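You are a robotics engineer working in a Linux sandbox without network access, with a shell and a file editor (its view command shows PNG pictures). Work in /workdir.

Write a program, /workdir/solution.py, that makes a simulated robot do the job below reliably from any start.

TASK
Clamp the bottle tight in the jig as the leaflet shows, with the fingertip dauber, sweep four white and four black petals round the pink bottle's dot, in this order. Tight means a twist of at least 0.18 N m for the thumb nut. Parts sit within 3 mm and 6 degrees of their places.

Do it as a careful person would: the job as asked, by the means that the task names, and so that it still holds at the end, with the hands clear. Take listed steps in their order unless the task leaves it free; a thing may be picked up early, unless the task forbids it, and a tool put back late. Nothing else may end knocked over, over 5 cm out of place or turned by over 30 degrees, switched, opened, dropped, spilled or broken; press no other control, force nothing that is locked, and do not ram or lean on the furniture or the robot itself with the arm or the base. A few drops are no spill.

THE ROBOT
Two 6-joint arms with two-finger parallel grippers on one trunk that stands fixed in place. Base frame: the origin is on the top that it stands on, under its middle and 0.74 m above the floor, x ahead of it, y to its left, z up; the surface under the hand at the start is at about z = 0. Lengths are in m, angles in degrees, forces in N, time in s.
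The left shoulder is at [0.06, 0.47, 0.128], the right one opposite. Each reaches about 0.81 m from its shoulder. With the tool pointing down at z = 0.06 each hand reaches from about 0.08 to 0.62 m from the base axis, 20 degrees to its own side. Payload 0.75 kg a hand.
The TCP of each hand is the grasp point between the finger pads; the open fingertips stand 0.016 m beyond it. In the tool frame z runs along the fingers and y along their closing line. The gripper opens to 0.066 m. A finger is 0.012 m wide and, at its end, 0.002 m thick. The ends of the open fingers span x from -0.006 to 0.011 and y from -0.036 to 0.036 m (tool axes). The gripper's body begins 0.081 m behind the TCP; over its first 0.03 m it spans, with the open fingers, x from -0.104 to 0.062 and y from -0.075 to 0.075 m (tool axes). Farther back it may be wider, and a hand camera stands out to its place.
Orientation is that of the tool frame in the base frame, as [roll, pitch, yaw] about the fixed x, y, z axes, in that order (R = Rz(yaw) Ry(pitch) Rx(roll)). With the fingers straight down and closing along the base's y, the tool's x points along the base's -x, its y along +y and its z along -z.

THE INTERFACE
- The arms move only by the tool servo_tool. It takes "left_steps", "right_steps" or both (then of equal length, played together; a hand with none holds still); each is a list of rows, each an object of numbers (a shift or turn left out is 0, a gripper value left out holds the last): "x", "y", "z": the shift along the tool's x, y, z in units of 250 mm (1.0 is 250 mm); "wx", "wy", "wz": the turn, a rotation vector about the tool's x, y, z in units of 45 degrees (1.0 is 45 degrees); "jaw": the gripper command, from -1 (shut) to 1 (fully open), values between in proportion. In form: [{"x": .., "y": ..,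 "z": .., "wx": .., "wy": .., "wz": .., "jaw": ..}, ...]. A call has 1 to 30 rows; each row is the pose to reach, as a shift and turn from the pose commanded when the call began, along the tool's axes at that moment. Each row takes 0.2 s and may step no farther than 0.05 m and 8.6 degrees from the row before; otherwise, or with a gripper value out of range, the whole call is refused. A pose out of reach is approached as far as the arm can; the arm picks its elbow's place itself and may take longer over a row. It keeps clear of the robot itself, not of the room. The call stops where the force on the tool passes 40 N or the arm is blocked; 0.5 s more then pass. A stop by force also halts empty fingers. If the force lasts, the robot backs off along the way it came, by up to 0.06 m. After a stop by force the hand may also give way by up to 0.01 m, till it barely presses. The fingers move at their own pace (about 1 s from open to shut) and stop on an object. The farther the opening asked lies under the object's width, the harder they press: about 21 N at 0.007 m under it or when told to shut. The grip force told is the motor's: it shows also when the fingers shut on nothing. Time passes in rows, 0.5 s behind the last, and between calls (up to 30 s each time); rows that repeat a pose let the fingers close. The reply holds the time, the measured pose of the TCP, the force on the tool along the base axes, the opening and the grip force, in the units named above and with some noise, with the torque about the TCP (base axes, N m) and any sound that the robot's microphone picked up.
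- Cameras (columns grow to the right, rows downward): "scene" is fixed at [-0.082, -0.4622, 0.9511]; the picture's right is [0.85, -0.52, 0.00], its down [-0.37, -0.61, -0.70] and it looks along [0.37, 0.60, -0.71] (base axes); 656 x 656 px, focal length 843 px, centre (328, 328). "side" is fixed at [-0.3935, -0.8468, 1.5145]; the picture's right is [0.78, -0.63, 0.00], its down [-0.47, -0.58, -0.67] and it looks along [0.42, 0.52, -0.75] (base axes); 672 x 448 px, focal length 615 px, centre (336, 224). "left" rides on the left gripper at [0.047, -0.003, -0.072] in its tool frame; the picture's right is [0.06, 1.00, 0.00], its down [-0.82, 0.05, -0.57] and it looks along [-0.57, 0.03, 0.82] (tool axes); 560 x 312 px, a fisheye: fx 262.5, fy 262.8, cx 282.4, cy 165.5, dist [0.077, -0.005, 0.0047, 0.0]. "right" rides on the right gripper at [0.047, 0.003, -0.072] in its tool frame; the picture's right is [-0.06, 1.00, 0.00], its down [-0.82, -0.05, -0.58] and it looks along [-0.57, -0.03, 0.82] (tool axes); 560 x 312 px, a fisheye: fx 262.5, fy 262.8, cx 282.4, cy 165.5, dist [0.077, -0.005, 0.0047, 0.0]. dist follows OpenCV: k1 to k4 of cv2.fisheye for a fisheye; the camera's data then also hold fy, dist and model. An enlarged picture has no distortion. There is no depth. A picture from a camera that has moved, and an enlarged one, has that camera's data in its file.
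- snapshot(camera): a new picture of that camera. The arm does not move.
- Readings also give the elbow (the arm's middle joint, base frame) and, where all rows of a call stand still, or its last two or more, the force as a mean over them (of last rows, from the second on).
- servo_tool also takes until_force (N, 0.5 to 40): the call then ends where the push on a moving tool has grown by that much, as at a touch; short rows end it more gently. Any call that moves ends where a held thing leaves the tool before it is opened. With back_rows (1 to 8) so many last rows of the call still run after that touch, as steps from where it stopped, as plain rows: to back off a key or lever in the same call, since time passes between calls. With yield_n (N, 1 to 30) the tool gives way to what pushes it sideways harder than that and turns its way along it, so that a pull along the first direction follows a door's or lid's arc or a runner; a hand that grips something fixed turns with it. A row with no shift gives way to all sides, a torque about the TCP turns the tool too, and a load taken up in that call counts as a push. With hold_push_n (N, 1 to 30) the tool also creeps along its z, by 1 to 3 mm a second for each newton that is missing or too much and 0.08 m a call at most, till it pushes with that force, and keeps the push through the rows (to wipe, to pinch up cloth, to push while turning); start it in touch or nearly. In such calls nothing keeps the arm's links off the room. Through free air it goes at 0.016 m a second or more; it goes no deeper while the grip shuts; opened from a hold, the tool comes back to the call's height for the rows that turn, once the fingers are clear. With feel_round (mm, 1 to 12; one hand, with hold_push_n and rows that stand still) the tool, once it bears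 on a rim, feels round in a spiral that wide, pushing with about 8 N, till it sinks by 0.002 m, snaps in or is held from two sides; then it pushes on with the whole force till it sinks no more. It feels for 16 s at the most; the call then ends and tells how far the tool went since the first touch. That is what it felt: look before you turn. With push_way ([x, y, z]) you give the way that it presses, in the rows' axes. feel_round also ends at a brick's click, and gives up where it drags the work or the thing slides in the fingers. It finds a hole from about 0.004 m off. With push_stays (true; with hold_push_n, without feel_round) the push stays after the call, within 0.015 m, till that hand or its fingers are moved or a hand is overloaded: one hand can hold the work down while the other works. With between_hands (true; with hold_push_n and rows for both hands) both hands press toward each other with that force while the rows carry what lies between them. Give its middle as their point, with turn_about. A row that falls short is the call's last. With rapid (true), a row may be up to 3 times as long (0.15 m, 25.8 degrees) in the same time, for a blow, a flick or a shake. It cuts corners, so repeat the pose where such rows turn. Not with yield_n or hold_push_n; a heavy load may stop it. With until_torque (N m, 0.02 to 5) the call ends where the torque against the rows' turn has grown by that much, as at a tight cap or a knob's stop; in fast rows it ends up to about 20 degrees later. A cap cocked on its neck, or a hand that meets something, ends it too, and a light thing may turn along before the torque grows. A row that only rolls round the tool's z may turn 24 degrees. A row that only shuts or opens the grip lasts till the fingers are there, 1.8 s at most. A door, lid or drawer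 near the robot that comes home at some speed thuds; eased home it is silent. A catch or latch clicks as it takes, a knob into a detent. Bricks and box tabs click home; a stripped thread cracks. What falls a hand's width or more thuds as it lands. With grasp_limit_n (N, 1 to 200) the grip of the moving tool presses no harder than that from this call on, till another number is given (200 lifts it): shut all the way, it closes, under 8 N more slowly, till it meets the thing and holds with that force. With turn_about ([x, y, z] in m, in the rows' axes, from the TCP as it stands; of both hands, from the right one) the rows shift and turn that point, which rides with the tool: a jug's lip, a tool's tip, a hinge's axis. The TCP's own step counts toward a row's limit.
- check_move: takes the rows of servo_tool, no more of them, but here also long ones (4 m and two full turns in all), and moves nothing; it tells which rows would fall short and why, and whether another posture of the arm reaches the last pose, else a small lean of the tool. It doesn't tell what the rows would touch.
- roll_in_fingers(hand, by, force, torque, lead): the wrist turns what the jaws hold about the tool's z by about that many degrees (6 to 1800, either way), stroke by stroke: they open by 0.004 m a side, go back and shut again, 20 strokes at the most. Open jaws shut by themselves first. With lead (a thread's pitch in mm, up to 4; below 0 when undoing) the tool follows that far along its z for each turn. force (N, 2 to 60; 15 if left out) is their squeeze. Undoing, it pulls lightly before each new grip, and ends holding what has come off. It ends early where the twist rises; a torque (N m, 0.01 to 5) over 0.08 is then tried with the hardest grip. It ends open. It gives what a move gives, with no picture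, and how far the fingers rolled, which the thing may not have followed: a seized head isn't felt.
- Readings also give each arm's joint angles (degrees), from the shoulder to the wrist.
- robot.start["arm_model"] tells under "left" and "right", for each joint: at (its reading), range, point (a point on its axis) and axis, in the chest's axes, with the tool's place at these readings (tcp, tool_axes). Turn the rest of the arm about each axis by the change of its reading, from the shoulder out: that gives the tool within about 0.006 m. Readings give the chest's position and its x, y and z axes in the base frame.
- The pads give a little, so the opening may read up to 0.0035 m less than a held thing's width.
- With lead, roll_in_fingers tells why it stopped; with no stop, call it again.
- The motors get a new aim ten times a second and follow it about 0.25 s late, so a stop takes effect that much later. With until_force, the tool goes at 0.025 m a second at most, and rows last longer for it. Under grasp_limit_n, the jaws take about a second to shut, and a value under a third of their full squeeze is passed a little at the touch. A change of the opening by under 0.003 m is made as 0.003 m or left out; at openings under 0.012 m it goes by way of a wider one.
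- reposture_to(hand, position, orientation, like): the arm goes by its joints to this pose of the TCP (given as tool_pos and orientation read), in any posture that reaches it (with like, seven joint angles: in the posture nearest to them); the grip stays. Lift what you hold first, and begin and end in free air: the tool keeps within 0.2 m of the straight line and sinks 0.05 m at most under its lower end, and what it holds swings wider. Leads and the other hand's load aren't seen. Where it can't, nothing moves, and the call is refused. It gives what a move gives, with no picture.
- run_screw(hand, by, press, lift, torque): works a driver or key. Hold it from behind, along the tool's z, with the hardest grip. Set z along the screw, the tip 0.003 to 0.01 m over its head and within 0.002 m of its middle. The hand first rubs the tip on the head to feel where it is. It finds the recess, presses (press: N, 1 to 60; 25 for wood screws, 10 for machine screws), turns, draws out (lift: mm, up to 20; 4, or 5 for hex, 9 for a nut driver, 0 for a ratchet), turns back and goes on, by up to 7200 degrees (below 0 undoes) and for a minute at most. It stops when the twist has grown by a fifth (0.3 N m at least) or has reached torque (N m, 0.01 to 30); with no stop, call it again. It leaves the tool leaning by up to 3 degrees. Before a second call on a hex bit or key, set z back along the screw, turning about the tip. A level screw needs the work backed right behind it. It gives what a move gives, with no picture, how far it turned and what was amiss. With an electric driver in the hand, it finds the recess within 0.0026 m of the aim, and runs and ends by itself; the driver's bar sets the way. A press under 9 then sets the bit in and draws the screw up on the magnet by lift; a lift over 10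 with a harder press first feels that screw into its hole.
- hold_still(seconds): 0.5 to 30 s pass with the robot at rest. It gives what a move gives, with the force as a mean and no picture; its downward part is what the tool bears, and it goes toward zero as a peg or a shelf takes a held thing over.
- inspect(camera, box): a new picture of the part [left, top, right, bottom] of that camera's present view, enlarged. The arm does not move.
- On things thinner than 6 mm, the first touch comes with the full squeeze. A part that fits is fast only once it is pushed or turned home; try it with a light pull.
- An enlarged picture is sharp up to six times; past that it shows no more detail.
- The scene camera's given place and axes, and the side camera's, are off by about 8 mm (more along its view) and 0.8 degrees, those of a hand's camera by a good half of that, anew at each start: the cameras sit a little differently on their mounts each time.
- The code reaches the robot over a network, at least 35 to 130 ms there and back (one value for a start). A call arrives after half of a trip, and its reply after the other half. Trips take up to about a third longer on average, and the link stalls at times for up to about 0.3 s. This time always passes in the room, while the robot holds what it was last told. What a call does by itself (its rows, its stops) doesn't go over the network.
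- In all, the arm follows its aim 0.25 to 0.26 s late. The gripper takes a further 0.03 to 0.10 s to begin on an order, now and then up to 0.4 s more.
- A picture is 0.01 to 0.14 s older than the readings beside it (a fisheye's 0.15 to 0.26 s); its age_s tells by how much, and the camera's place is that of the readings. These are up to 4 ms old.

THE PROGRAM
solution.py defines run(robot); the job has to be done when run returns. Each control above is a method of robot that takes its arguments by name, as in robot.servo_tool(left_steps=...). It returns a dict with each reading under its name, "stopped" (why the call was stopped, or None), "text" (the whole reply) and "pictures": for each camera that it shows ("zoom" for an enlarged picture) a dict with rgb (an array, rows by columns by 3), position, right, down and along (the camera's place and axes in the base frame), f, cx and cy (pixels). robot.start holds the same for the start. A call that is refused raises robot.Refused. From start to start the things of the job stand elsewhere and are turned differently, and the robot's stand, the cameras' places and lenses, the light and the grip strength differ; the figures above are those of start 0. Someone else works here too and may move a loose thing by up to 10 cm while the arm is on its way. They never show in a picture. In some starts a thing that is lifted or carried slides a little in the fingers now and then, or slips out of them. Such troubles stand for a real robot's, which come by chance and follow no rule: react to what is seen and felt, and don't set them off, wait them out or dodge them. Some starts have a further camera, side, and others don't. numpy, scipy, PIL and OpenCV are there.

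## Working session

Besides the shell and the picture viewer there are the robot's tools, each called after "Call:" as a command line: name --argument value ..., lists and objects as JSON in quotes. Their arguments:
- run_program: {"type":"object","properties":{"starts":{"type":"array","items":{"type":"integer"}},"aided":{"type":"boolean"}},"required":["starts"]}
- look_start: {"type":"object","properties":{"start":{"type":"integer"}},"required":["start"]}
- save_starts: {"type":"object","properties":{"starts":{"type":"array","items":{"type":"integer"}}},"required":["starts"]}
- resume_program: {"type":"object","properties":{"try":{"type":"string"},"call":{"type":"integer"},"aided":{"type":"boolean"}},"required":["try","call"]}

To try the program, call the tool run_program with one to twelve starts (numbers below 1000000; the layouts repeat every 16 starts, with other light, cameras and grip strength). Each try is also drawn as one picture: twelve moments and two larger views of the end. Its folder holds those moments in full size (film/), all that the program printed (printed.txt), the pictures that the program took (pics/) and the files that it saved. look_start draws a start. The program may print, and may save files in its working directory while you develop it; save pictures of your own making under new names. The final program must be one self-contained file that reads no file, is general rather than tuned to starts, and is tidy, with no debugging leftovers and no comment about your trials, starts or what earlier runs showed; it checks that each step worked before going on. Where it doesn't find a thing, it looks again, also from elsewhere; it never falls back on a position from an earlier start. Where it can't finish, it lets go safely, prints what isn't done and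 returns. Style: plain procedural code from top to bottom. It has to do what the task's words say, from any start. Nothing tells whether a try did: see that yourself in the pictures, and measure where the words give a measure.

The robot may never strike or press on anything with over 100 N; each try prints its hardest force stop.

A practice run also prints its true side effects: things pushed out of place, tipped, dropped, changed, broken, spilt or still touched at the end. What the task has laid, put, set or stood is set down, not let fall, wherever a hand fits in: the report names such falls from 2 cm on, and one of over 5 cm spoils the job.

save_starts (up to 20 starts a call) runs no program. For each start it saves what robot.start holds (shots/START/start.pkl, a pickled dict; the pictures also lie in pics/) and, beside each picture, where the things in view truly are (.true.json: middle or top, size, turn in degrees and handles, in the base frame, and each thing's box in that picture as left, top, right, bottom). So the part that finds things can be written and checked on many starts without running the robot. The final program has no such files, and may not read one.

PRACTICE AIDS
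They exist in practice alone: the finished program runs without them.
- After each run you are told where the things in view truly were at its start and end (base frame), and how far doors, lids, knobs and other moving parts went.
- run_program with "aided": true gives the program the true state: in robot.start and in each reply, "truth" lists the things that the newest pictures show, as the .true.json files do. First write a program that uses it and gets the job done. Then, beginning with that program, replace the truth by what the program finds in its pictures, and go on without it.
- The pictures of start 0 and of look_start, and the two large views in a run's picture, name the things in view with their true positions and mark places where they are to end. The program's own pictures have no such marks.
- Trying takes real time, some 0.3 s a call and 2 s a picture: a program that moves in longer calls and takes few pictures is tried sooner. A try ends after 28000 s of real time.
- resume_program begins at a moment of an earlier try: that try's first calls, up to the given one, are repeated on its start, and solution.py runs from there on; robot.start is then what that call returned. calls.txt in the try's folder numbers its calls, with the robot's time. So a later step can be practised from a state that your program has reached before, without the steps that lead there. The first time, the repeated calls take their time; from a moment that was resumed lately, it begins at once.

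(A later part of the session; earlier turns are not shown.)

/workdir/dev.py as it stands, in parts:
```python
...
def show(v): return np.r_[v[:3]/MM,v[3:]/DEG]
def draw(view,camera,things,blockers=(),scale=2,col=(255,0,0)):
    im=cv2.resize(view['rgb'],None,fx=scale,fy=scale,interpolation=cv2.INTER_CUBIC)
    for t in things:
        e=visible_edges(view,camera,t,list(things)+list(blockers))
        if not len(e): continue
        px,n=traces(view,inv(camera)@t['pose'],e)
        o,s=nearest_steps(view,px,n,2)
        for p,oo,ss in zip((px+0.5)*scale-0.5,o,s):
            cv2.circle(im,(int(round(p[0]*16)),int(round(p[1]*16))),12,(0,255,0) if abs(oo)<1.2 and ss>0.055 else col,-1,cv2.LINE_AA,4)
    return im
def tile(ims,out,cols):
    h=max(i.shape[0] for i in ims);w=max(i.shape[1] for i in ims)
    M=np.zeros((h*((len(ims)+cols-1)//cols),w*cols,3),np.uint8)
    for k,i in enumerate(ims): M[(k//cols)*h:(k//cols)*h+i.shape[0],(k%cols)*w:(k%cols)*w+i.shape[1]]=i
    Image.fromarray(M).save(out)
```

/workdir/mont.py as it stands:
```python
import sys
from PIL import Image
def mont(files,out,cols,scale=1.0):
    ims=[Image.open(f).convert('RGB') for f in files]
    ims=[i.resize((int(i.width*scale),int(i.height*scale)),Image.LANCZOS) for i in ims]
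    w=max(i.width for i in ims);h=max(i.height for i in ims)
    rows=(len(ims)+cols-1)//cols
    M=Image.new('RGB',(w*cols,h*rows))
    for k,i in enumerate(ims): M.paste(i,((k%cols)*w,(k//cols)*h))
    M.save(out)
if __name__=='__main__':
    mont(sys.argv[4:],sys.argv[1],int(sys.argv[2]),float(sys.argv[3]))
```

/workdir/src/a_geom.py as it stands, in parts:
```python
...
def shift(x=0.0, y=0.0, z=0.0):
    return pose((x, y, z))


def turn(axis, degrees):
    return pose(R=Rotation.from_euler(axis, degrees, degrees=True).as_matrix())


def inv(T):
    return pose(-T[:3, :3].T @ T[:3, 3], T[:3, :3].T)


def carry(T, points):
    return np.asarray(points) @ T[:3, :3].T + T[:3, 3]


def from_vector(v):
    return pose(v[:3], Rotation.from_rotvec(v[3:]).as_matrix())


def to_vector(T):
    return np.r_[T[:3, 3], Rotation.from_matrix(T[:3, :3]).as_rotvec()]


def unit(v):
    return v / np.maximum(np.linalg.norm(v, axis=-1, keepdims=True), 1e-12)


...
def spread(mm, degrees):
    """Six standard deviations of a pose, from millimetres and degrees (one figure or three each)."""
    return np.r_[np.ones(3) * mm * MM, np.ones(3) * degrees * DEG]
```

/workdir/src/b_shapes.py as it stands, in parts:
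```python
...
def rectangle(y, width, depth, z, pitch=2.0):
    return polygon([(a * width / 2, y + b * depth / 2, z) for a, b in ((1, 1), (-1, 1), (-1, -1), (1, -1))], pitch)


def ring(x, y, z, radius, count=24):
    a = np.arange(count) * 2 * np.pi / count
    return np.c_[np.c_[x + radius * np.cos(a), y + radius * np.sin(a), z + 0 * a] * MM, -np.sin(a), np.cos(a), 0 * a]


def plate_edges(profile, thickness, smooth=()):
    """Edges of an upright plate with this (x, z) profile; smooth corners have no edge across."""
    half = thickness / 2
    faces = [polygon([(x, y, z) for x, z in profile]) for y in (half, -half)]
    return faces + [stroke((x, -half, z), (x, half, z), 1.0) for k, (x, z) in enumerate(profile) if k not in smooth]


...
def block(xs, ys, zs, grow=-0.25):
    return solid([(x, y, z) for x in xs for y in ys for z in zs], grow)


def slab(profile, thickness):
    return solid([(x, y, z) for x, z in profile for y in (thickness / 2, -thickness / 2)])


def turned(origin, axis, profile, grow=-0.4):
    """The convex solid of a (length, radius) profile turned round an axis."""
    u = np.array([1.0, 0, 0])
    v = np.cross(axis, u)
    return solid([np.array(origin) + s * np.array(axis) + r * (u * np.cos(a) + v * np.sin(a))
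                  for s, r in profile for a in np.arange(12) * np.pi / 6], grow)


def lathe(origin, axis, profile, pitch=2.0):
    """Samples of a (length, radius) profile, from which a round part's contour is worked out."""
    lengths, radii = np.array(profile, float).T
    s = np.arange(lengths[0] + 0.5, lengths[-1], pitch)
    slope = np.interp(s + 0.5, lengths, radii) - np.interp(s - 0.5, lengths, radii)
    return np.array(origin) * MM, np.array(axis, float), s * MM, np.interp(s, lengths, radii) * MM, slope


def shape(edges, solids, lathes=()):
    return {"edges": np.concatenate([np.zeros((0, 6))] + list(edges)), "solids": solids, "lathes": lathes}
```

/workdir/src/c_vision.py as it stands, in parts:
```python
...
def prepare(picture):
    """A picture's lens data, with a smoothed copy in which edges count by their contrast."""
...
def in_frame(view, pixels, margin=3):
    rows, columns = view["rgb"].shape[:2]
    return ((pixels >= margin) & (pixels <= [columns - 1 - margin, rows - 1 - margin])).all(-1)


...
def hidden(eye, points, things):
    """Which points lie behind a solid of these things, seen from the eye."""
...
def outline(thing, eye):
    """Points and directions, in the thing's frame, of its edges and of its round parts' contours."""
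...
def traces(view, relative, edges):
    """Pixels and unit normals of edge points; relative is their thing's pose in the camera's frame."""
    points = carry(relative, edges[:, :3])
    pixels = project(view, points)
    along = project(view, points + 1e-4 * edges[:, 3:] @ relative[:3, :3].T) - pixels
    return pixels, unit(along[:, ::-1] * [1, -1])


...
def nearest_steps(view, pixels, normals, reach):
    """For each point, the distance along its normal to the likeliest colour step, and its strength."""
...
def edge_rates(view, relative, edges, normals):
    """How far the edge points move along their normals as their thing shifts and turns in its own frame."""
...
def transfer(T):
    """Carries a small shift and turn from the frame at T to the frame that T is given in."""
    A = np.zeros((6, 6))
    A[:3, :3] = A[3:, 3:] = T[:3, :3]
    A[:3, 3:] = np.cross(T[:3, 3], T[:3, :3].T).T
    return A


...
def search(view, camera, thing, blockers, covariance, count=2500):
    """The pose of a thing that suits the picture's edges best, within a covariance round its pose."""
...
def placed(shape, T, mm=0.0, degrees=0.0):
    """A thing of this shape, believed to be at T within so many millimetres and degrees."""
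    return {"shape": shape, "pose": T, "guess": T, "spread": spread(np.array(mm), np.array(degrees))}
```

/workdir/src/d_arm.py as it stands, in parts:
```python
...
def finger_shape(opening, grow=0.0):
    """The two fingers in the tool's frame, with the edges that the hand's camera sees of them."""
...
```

View /tmp/a.png

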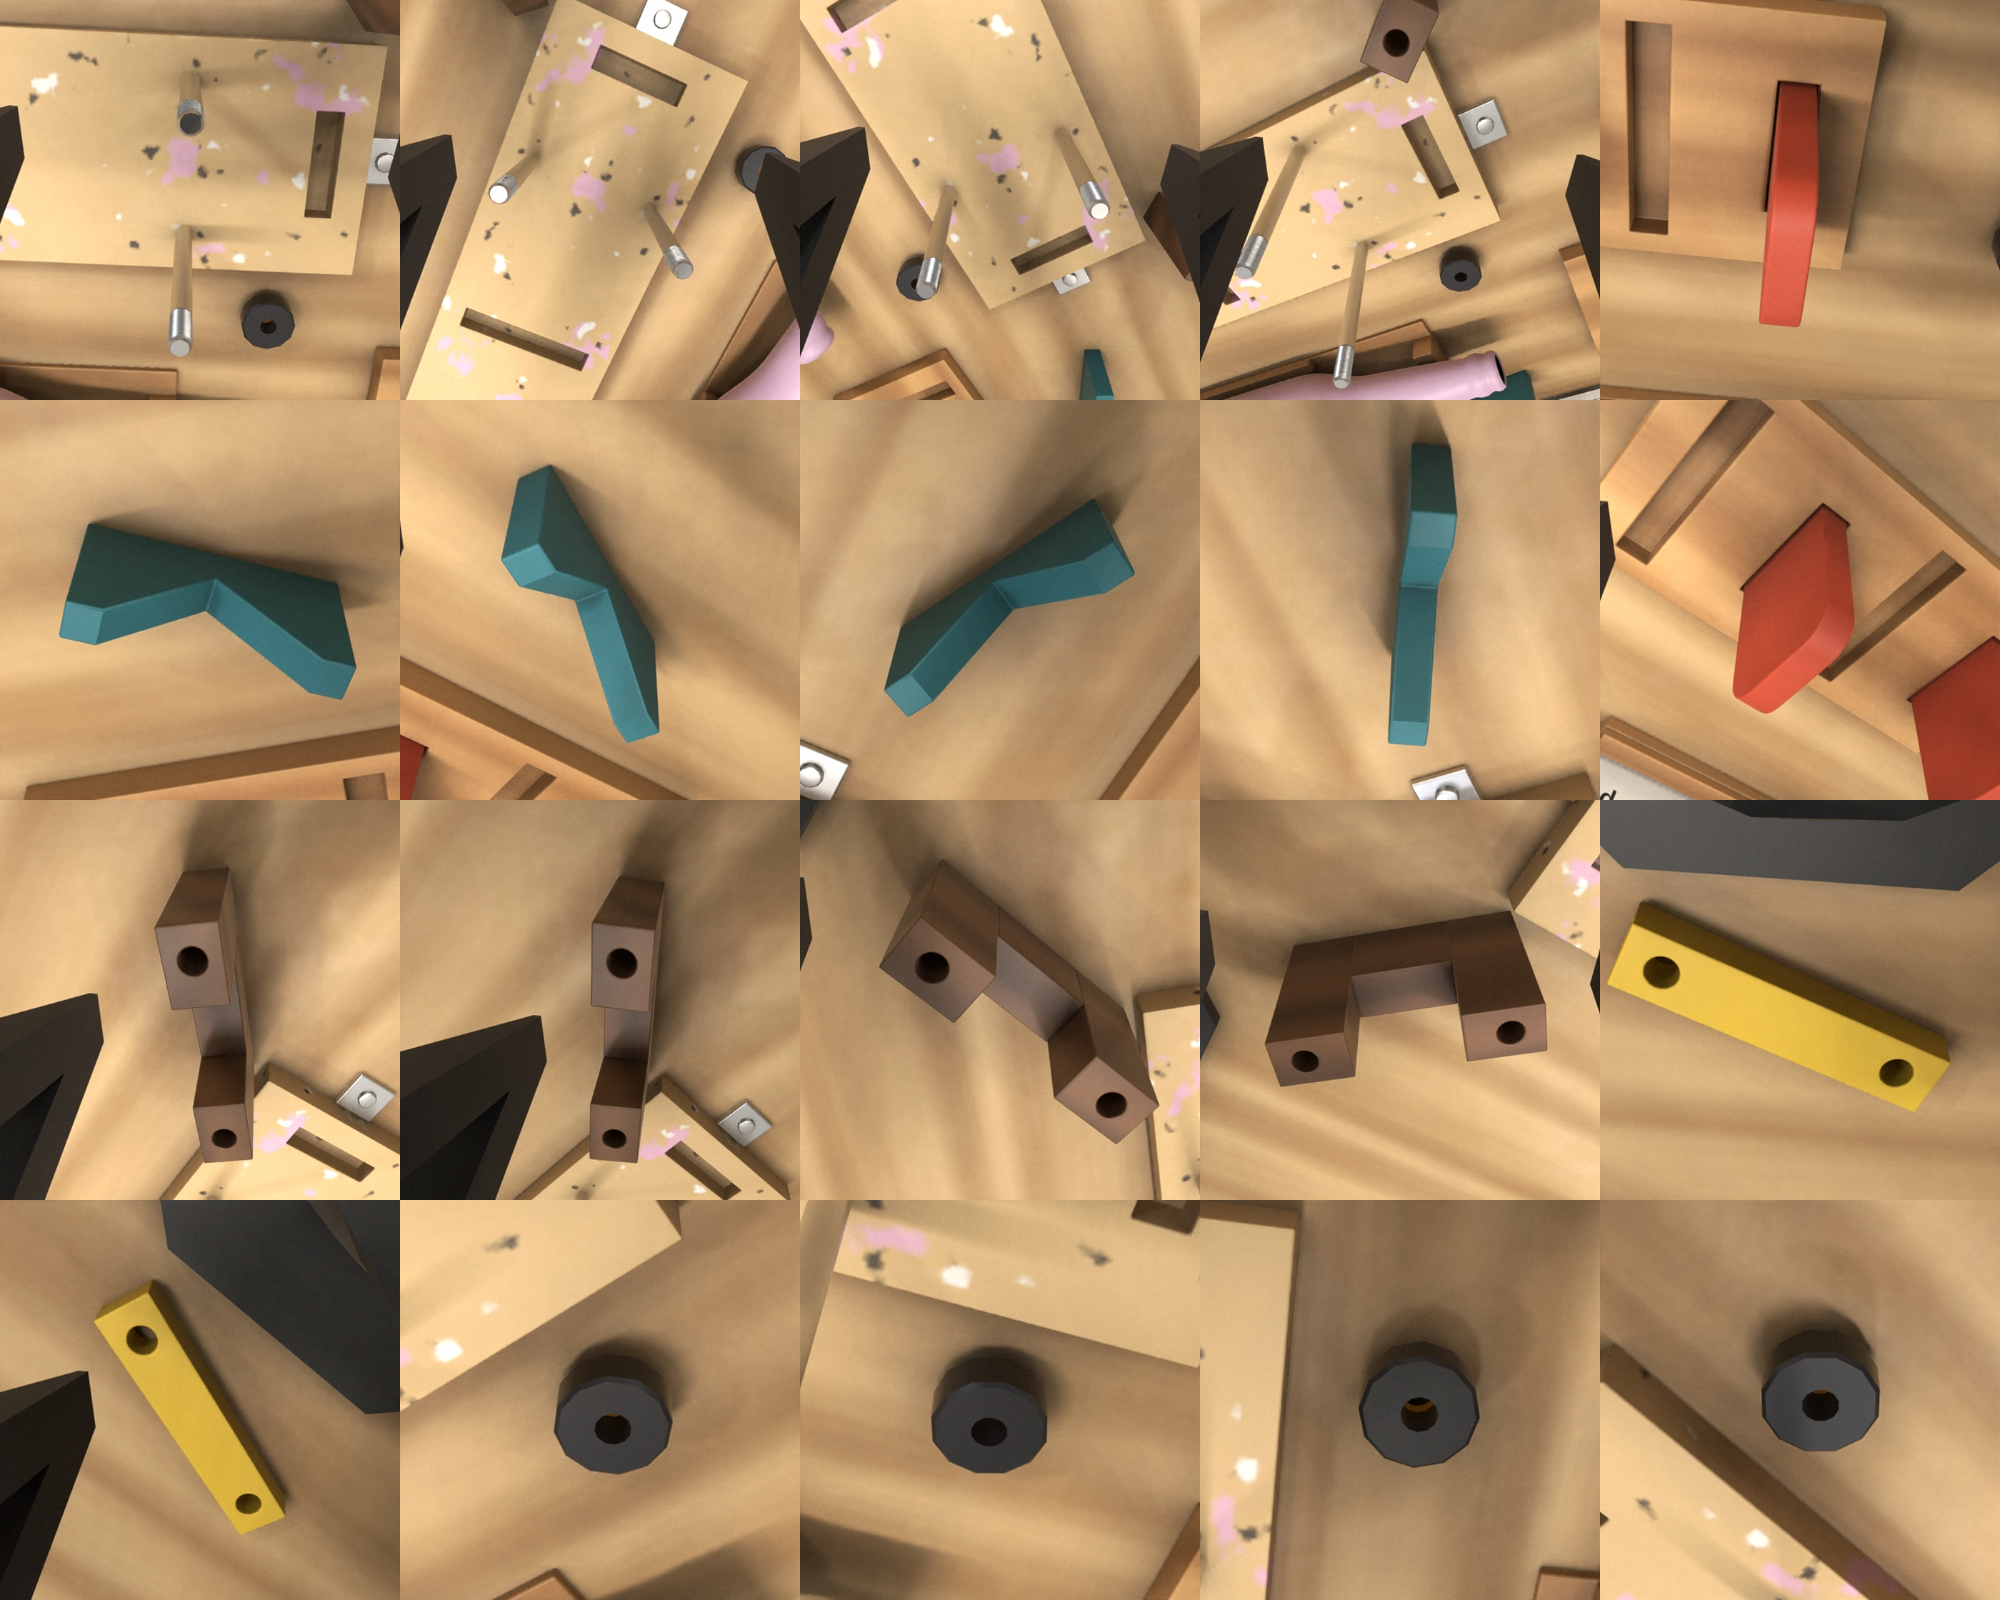

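View /tmp/b.png

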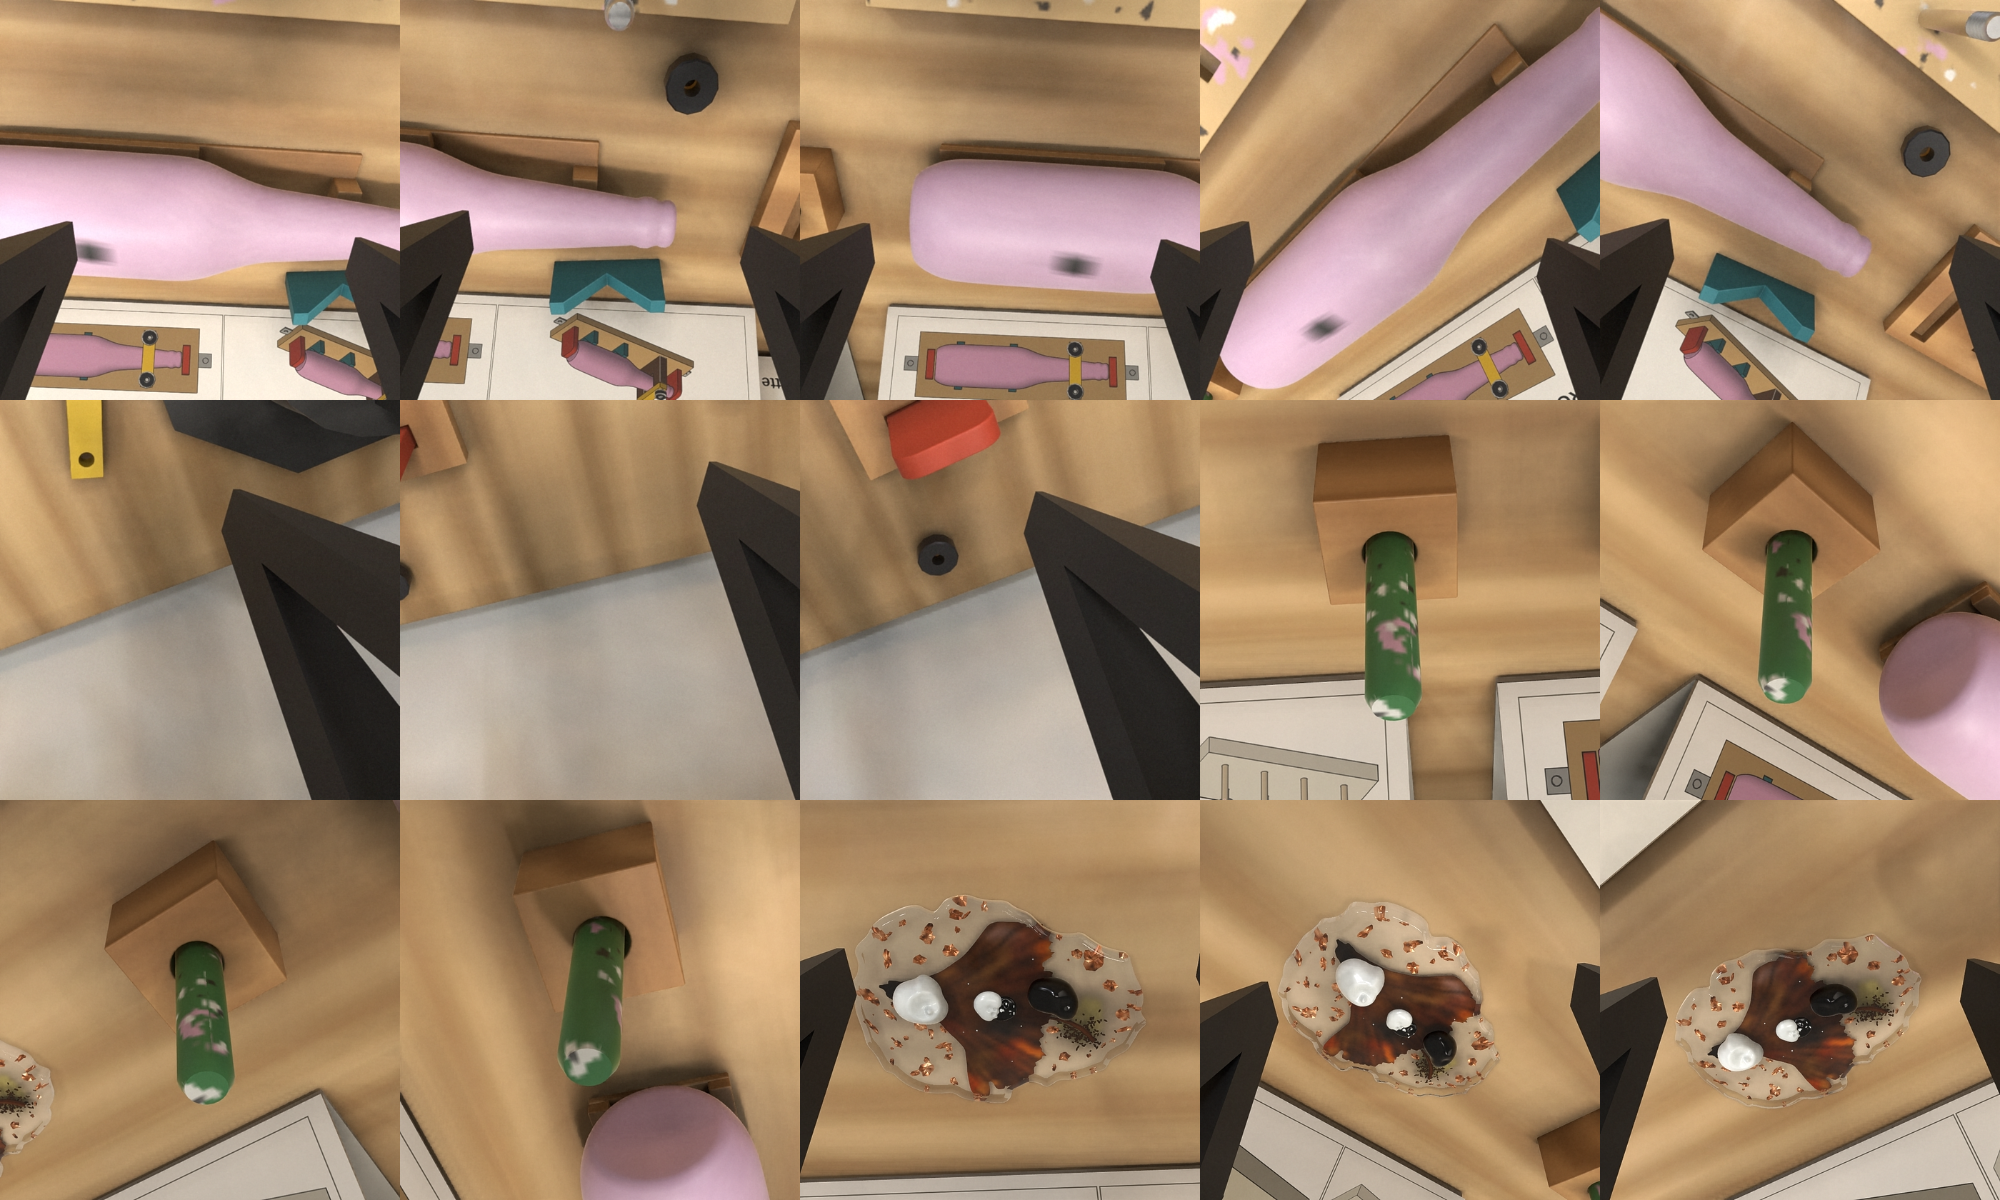

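```bash
mkdir -p /workdir/tools; cd /workdir; cat > tools/refine.py <<'E'
exec(open('/workdir/dev.py').read())
import sys
LOGS=[pickle.load(open(f'/workdir/runs/008_start{s}/log.pkl','rb')) for s in (0,2)]
def truthpose(t):
    return shift(t['centre'][0],t['centre'][1],t['foot_top_z'][0])@turn('z',t['yaw']+90)
def refine(make,P,free,items,reaches=(6,4,3,3,2,2,2,1.5,1.5),cam_sd=(2,0.5),out='/tmp/a.png',nshow=12,init=True):
    # items: list of dict(views,cam,T,blockers); each has its own relative pose
    p=dict(P)
    for it in items:
        if init:
            th=placed(make(p),it['T'],5,2)
            v=it['views'][0]
            th['pose']=th['guess']=search(v,it['cam'],th,it['blockers'],np.diag(spread(np.array([4,4,2]),np.array([.5,.5,2]))**2),1500)
            it['T0']=it['T'];it['T']=th['pose']
        else: it['T0']=it['T']
    for reach in reaches:
        N=len(free)+6*len(items);H=np.zeros((N,N));g=np.zeros(N);allr=[]
        S=make(p);Sp=[make({**p,k:p[k]+1e-3}) for k in free]
        for gi,it in enumerate(items):
            own=np.arange(len(free)+6*gi,len(free)+6*gi+6);ix=np.r_[np.arange(len(free)),own]
            th=placed(S,it['T']);cam=it['cam'];rel=inv(cam)@it['T']
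            for v in it['views']:
                e=outline(th,cam[:3,3]);pts=carry(it['T'],e[:,:3])
                px,n=traces(v,rel,e)
                sight=unit(pts-cam[:3,3])
                keep=in_frame(v,px)&~hidden(cam[:3,3],pts,[th]+it['blockers'])&(np.abs((sight*(e[:,3:]@it['T'][:3,:3].T)).sum(1))<0.99)&(sight@cam[:3,2]>0.3)
                if keep.sum()<5: continue
                sc=v['f']/262
                off,st=nearest_steps(v,px,n,min(reach*sc,25))
                cols=[]
                for s in Sp:
                    e2=outline(placed(s,it['T']),cam[:3,3])
                    cols.append(((traces(v,rel,e2)[0]-px)*n).sum(1)/1e-3 if len(e2)==len(e) else np.zeros(len(e)))
                J=np.c_[np.stack(cols,1),edge_rates(v,rel,e,n)];w=(keep*np.clip((st-0.04)/0.15,0,1))/(1+(off/(0.3*reach*sc))**2)**2/(2+0.2*sc)**2
                H[np.ix_(ix,ix)]+=J.T@(J*w[:,None]);g[ix]+=J.T@(w*off);allr.append(off[(w>0)&(st>0.1)])
            A=transfer(inv(rel));W=np.linalg.inv(A@np.diag(spread(*cam_sd)**2)@A.T)
            H[np.ix_(own,own)]+=W;g[own]-=W@to_vector(inv(it['T0'])@it['T'])
        H[:len(free),:len(free)]+=np.eye(len(free))*0.02
        d=np.linalg.solve(H,g)
        for i,k in enumerate(free):p[k]+=d[i]
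        for it,x in zip(items,d[len(free):].reshape(-1,6)): it['T']=it['T']@from_vector(x)
    print({k:round(float(p[k]),2) for k in free},'med px',np.median(np.abs(np.concatenate(allr))).round(2))
    print(' sd',np.sqrt(np.diag(np.linalg.inv(H))[:len(free)]))
    print(np.array([show(to_vector(it['T0']@inv(it['T0']@inv(it['T0'])@it['T0'])@inv(it['T0'])@it['T'])) for it in items]))
    ims=[cv2.resize(draw(it['views'][-1],it['cam'],[placed(make(p),it['T'])],it['blockers'],scale=1),(500,500)) for it in items[::max(1,len(items)//nshow)][:nshow]]
    tile(ims,out,4)
    return p
def items_of(name,T=None):
    r=[]
    for D in LOGS:
        for l in D['log']:
            if l['name']==name:
                r.append(dict(views=[prepare(l['wide']),prepare(l['zoom'])],cam=l['cam'],T=truthpose(l['t']) if T is None else T,blockers=[placed(finger_shape(l['opening'],2),l['tool'])]))
    return r
E
cat > /tmp/r1.py <<'E'
exec(open('/workdir/tools/refine.py').read())
def saddle(p):
    w,h,a,v=p['w'],p['h'],p['a'],p['v']
    prof=[(-w,0),(w,0),(w,h),(a,h),(0,v),(-a,h),(-w,h)]
    return shape([e for e in plate_edges(prof,p['t'])],[slab([(0,0),(s*w,0),(s*w,h),(s*a,h),(0,v)],p['t']) for s in(1,-1)]+[block((-5,5),(-p['t']/2,p['t']/2),(0,v))])
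refine(saddle,dict(w=40.2,h=46.2,a=30.3,v=20.3,t=12.2),['h','a','v','t'],items_of('bottle saddle'),out='/tmp/a.png',nshow=4)
def neck(p):
    w,h,a,v=p['w'],p['h'],p['a'],p['v']
    prof=[(-w,0),(w,0),(w,h),(a,h),(a,v),(-a,v),(-a,h),(-w,h)]
    t=p['t']
    return shape(plate_edges(prof,t)+[ring(s*p['x'],0,h,p['r']) for s in(1,-1)],[block((s*a,s*w),(-t/2,t/2),(0,h)) for s in(1,-1)]+[block((-w,w),(-t/2,t/2),(0,v))])
refine(neck,dict(w=48.2,h=74.2,a=21.3,v=36.3,t=20.2,x=36,r=4.6),['h','a','v','t','x','r'],items_of('neck rest'),out='/tmp/b.png',nshow=4)
def bar(p):
    w,h,t=p['w'],p['h'],p['t']
    return shape(plate_edges([(-w,0),(w,0),(w,h),(-w,h)],t)+[ring(s*p['x'],0,h,p['r']) for s in(1,-1)],[block((-w,w),(-t/2,t/2),(0,h))])
refine(bar,dict(w=48.2,h=14.2,t=20.2,x=36,r=4.6),['h','t','x','r'],items_of('clamp bar'),out='/tmp/c.png',nshow=4)
def stop(p):
    w,h,t,r=p['w'],p['h'],p['t'],p['r']
    arc=[(w-r+r*np.cos(a),h-r+r*np.sin(a)) for a in np.linspace(0,np.pi/2,4)]
    prof=[(-w,0),(w,0)]+arc+[(-x,z) for x,z in arc[::-1]]
    return shape(plate_edges(prof,t,range(2,10)),[slab(prof,t),block((-50,50),(-20,20),(-4,10))])
refine(stop,dict(w=25.2,h=78.2,t=12.2,r=10.3),['t','r','w'],items_of('end stop'),out='/tmp/d.png',nshow=4)
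E
python3 /tmp/r1.py; python3 mont.py /tmp/m.png 1 1 /tmp/a.png /tmp/b.png /tmp/c.png /tmp/d.png
```

```text
{'h': 45.05, 'a': 30.23, 'v': 14.99, 't': 11.77} med px 0.46
 sd [0.18 0.06 0.15 0.04]
[[-0.7   3.67 -4.37 -0.16  0.14 -0.01]
 [-0.57  3.94 -3.55 -0.06  0.04 -0.13]
 [-0.93  3.45 -4.14 -0.    0.46  0.15]
 [-0.69  3.32 -3.67  0.18  0.71  0.37]
 [-0.09  2.18 -4.82 -0.4  -0.09 -0.62]
 [-0.68  2.42 -3.65 -0.14 -0.09 -0.21]
 [ 0.87  2.16 -4.87 -0.35 -0.06 -0.45]
 [-0.07  6.02 -3.98  0.23  0.16 -0.2 ]
 [-0.36  6.25 -3.62  0.1  -0.07 -0.55]
 [-0.59  5.42 -3.84  0.12  0.45 -0.18]
 [-0.15  5.49 -4.08  0.46  0.19 -0.47]]
{'h': 74.09, 'a': 20.21, 'v': 35.69, 't': 19.78, 'x': 36.21, 'r': 4.78} med px 0.47
 sd [0.3  0.04 0.26 0.05 0.06 0.04]
[[ 4.67  2.27 -5.36  0.69  0.26 -0.51]
 [ 4.46  2.55 -5.42  0.71  0.26 -0.52]
 [ 4.64  2.12 -5.03  0.62 -0.04 -0.51]
 [ 4.7   1.49 -5.65  0.5  -0.45 -0.23]
 [-3.71  2.15 -5.5  -0.4  -0.24 -0.02]
 [-5.8  -2.09 -4.49 -0.15 -0.09  1.31]
 [-3.29  1.17 -5.15 -0.43 -0.1   0.07]
 [-3.25  1.93 -5.26 -0.27  0.24  0.24]]
{'h': 13.44, 't': 19.85, 'x': 36.2, 'r': 4.79} med px 0.29
 sd [0.22 0.09 0.09 0.06]
[[ 0.59  2.26 -4.35 -0.11  0.05 -0.47]
 [ 0.91  1.89 -4.04 -0.19 -0.01 -0.97]
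 [ 0.71  1.65 -4.7  -0.08  0.36 -0.52]]
{'t': 11.64, 'r': 11.02, 'w': 24.5} med px 0.42
 sd [0.06 0.28 0.1 ]
[[-2.19 -0.66  0.63  0.26  0.2   0.25]
 [ 1.99 -1.28 -0.32  0.12  0.02 -0.13]
 [ 1.93  0.28  0.49  0.53 -0.24 -0.06]
 [ 2.54 -1.28 -0.61  0.1  -0.07 -0.01]
 [ 2.98  0.6   0.29  0.22 -0.48  0.08]
 [ 4.47  1.42  0.64  0.15 -0.52  0.05]
 [-3.34 -0.75  0.75  0.29  0.29  0.34]
 [ 1.51 -1.22 -1.06  0.06  0.11 -0.13]
 [ 1.59  0.1   0.15  0.34 -0.17  0.04]
 [ 2.41 -0.96 -1.43  0.11  0.01 -0.05]
 [ 2.01  0.64 -0.77  0.14 -0.24  0.04]
 [ 3.02  1.13 -0.6   0.17 -0.24  0.04]]
```

View /tmp/m.png

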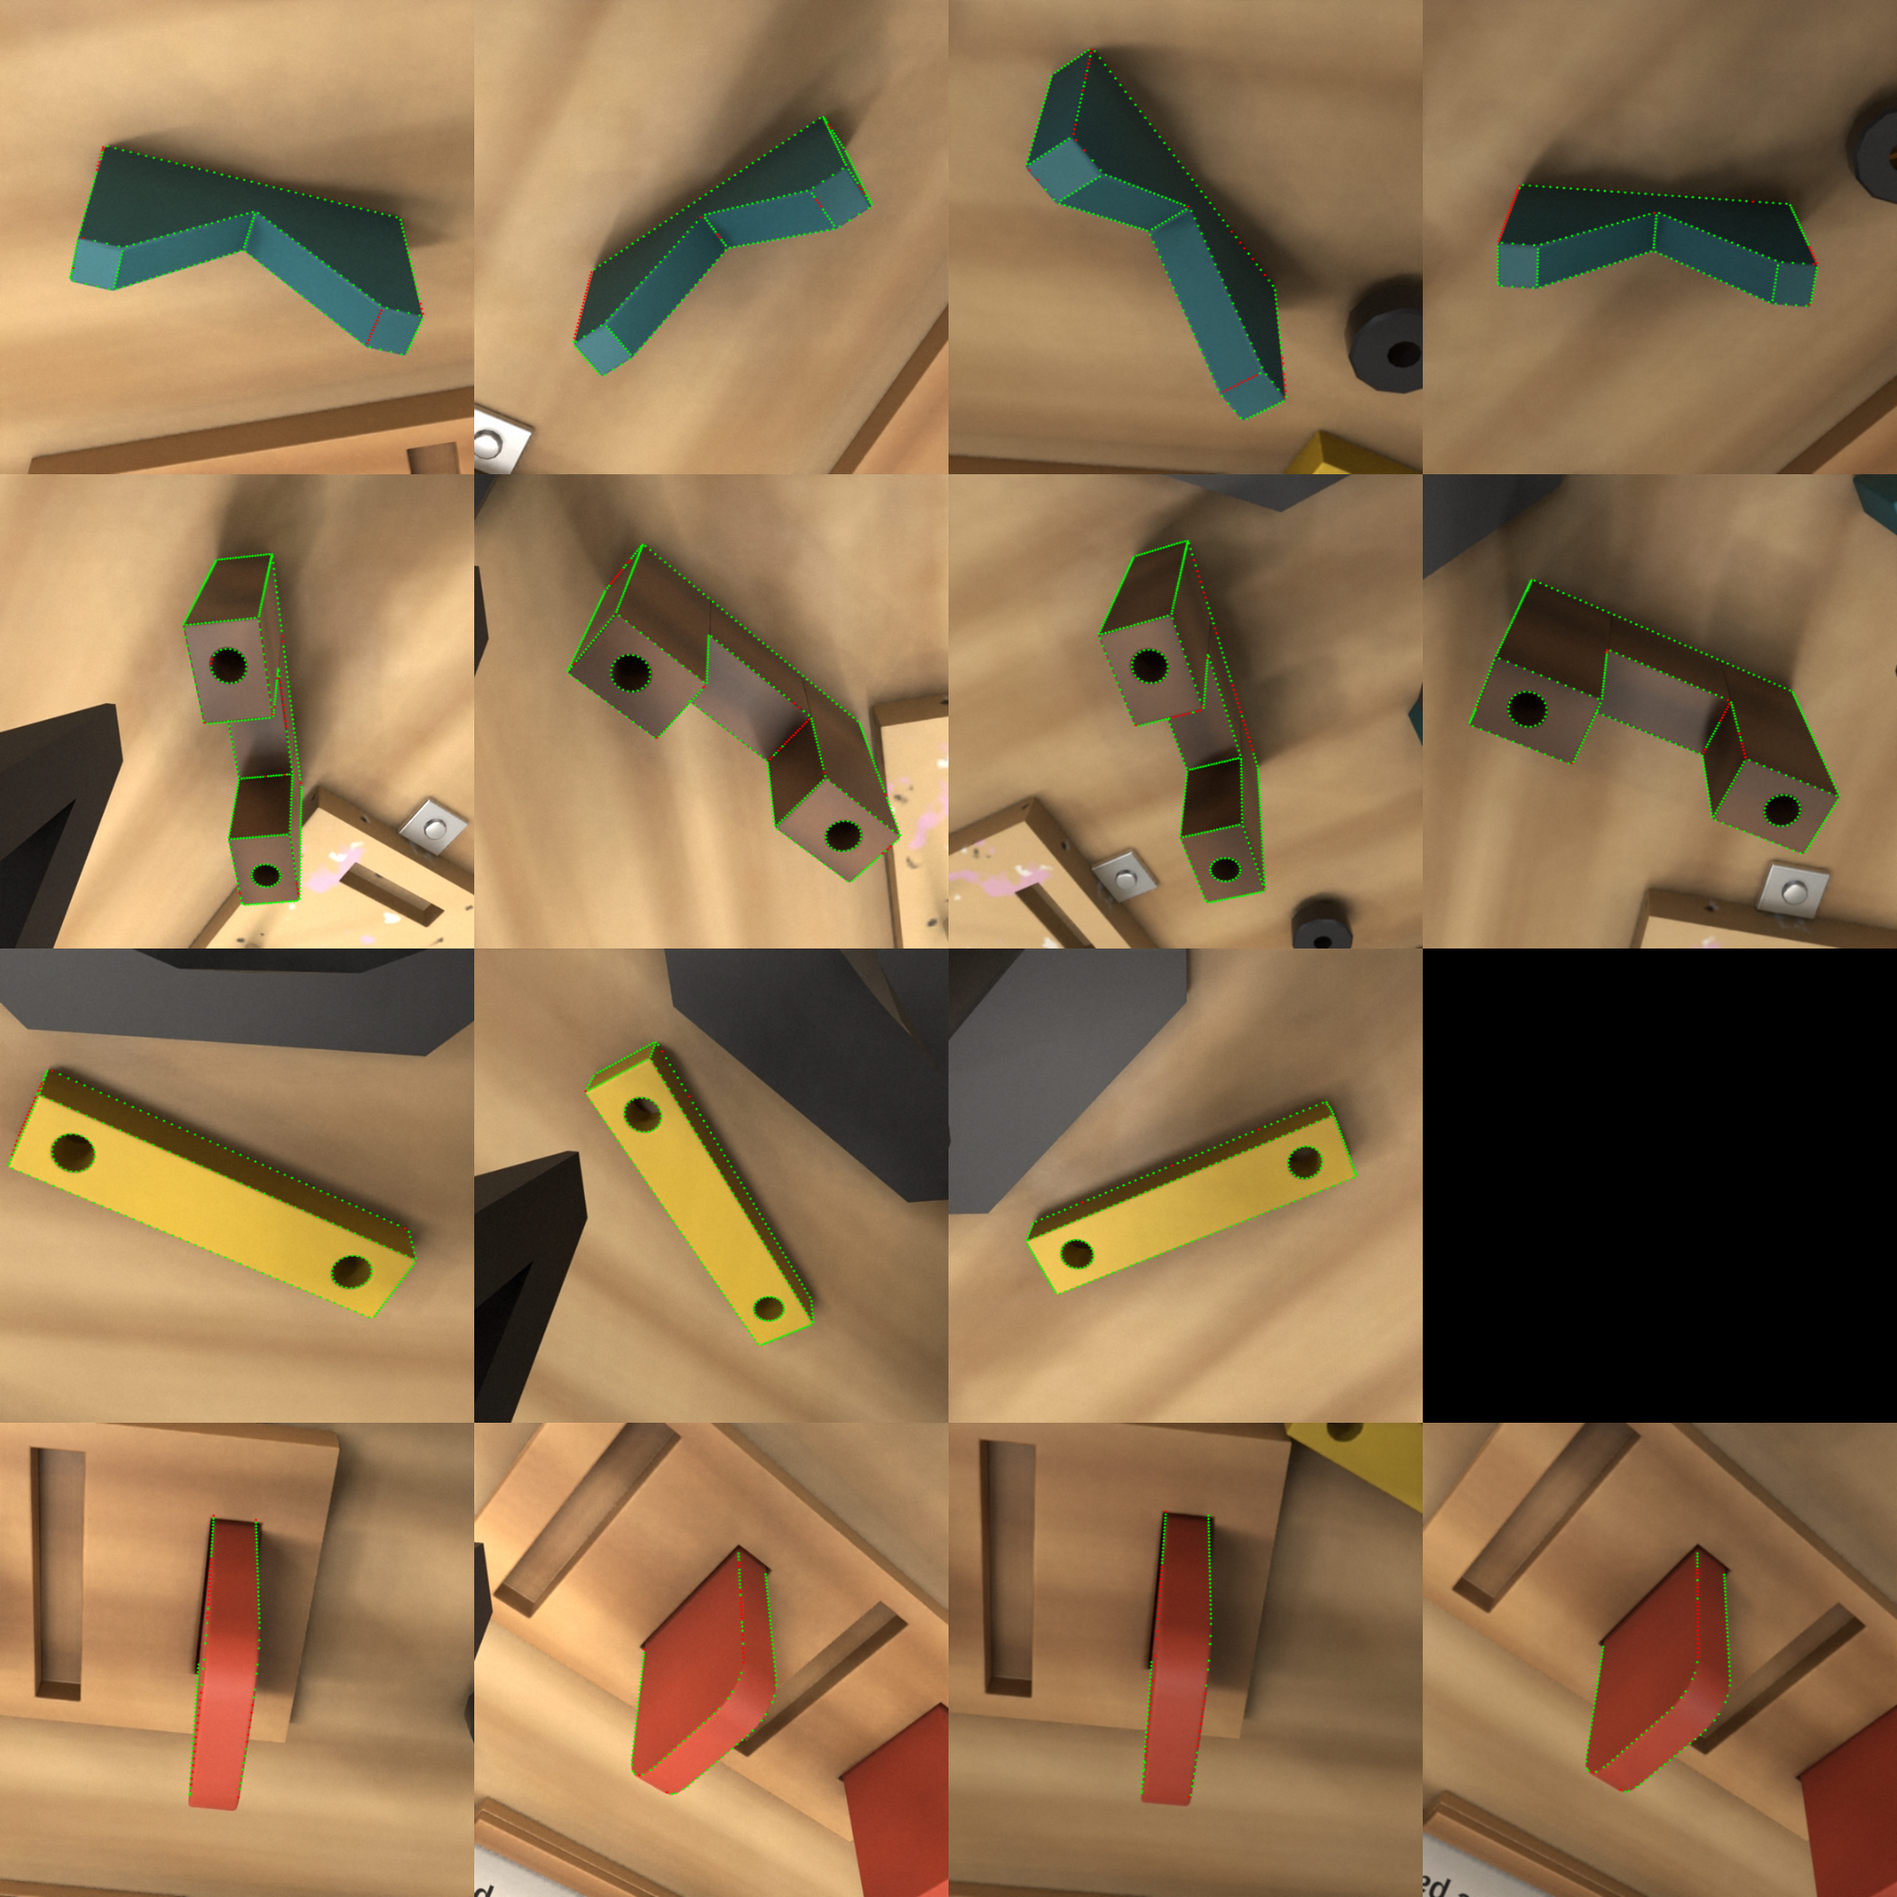

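```bash
cd /workdir; cat > /tmp/r2.py <<'E'
exec(open('/workdir/tools/refine.py').read())
def jigshape(p):
    W,L,H=p['W'],p['L'],p['H']
    E=[rectangle(0,W,L,H,4),rectangle(0,W,L,p['z0'],6)]
    for y,w in ((p['y1'],p['ws']),(p['y2'],p['ws']),(p['y3'],p['we']),(p['y4'],p['we'])): E.append(rectangle(y,w,p['d'],H))
    E+=[ring(s*p['sx'],p['sy'],p['sz'],p['rt']) for s in(1,-1)]
    return shape(E,[block((-W/2,W/2),(-L/2,L/2),(p['z0'],H))]+[turned((s*p['sx'],p['sy'],0),(0,0,1),[(H,3.7),(p['sz']-1,3.7)]) for s in(1,-1)],[lathe((s*p['sx'],p['sy'],0),(0,0,1),[(H,p['r']),(98,p['r'])],3) for s in(1,-1)]+[lathe((s*p['sx'],p['sy'],0),(0,0,1),[(102,p['r2']),(114,p['r2'])],1) for s in(1,-1)])
P0=dict(W=110.1,L=350.1,H=14,z0=0,y1=-14,y2=-104,y3=-153.5,y4=154.5,ws=82.1,we=52.1,d=13.1,sx=36,sy=90,sz=116,r=3.6,r2=4,rt=3.3)
its=items_of('jig',shift(0.28,0.106,0))
p=refine(jigshape,P0,['W','L','z0','y1','y2','y3','y4','ws','we','d','sy','sz','r','r2','rt'],its,init=False,cam_sd=(3,0.5),out='/tmp/a.png',nshow=16)
E
python3 /tmp/r2.py
```

```text
{'W': 109.78, 'L': 349.87, 'z0': -6.0, 'y1': -15.07, 'y2': -105.03, 'y3': -154.06, 'y4': 154.01, 'ws': 80.81, 'we': 50.8, 'd': 12.88, 'sy': 90.04, 'sz': 118.85, 'r': 3.93, 'r2': 3.97, 'rt': 2.99} med px 0.28
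 sd [0.15 0.47 0.26 0.11 0.16 0.22 0.22 0.18 0.17 0.05 0.18 0.33 0.03 0.04 0.04]
[[-0.88  1.89 -0.12  0.23 -0.14  0.1 ]
 [-0.32  3.08 -0.66  0.33 -0.35 -0.19]
 [-0.11  1.08 -0.46  0.1  -0.13  0.06]
 [-0.63  2.27 -1.51  0.38 -0.27 -0.02]
 [ 1.27  0.25  0.72 -0.08 -0.24 -0.05]
 [ 1.46  1.17  1.24  0.05 -0.17 -0.07]
 [ 0.92  2.12 -0.04 -0.02 -0.47 -0.11]
 [ 0.24  0.78 -0.05  0.08 -0.3  -0.24]
 [-1.1   1.64 -0.14  0.06  0.12  0.03]
 [-1.3   3.55 -0.34  0.29  0.17 -0.09]
 [ 0.16  1.22 -0.04 -0.02  0.04  0.12]
 [-0.77  1.77 -0.72  0.14 -0.02 -0.02]
 [ 1.68  0.44  1.19 -0.04 -0.04  0.05]
 [ 1.43  1.14  0.93 -0.01 -0.09  0.04]
 [ 0.5   2.34 -0.   -0.04 -0.14 -0.04]
 [ 1.07  0.86  0.63  0.04 -0.15 -0.19]]
```

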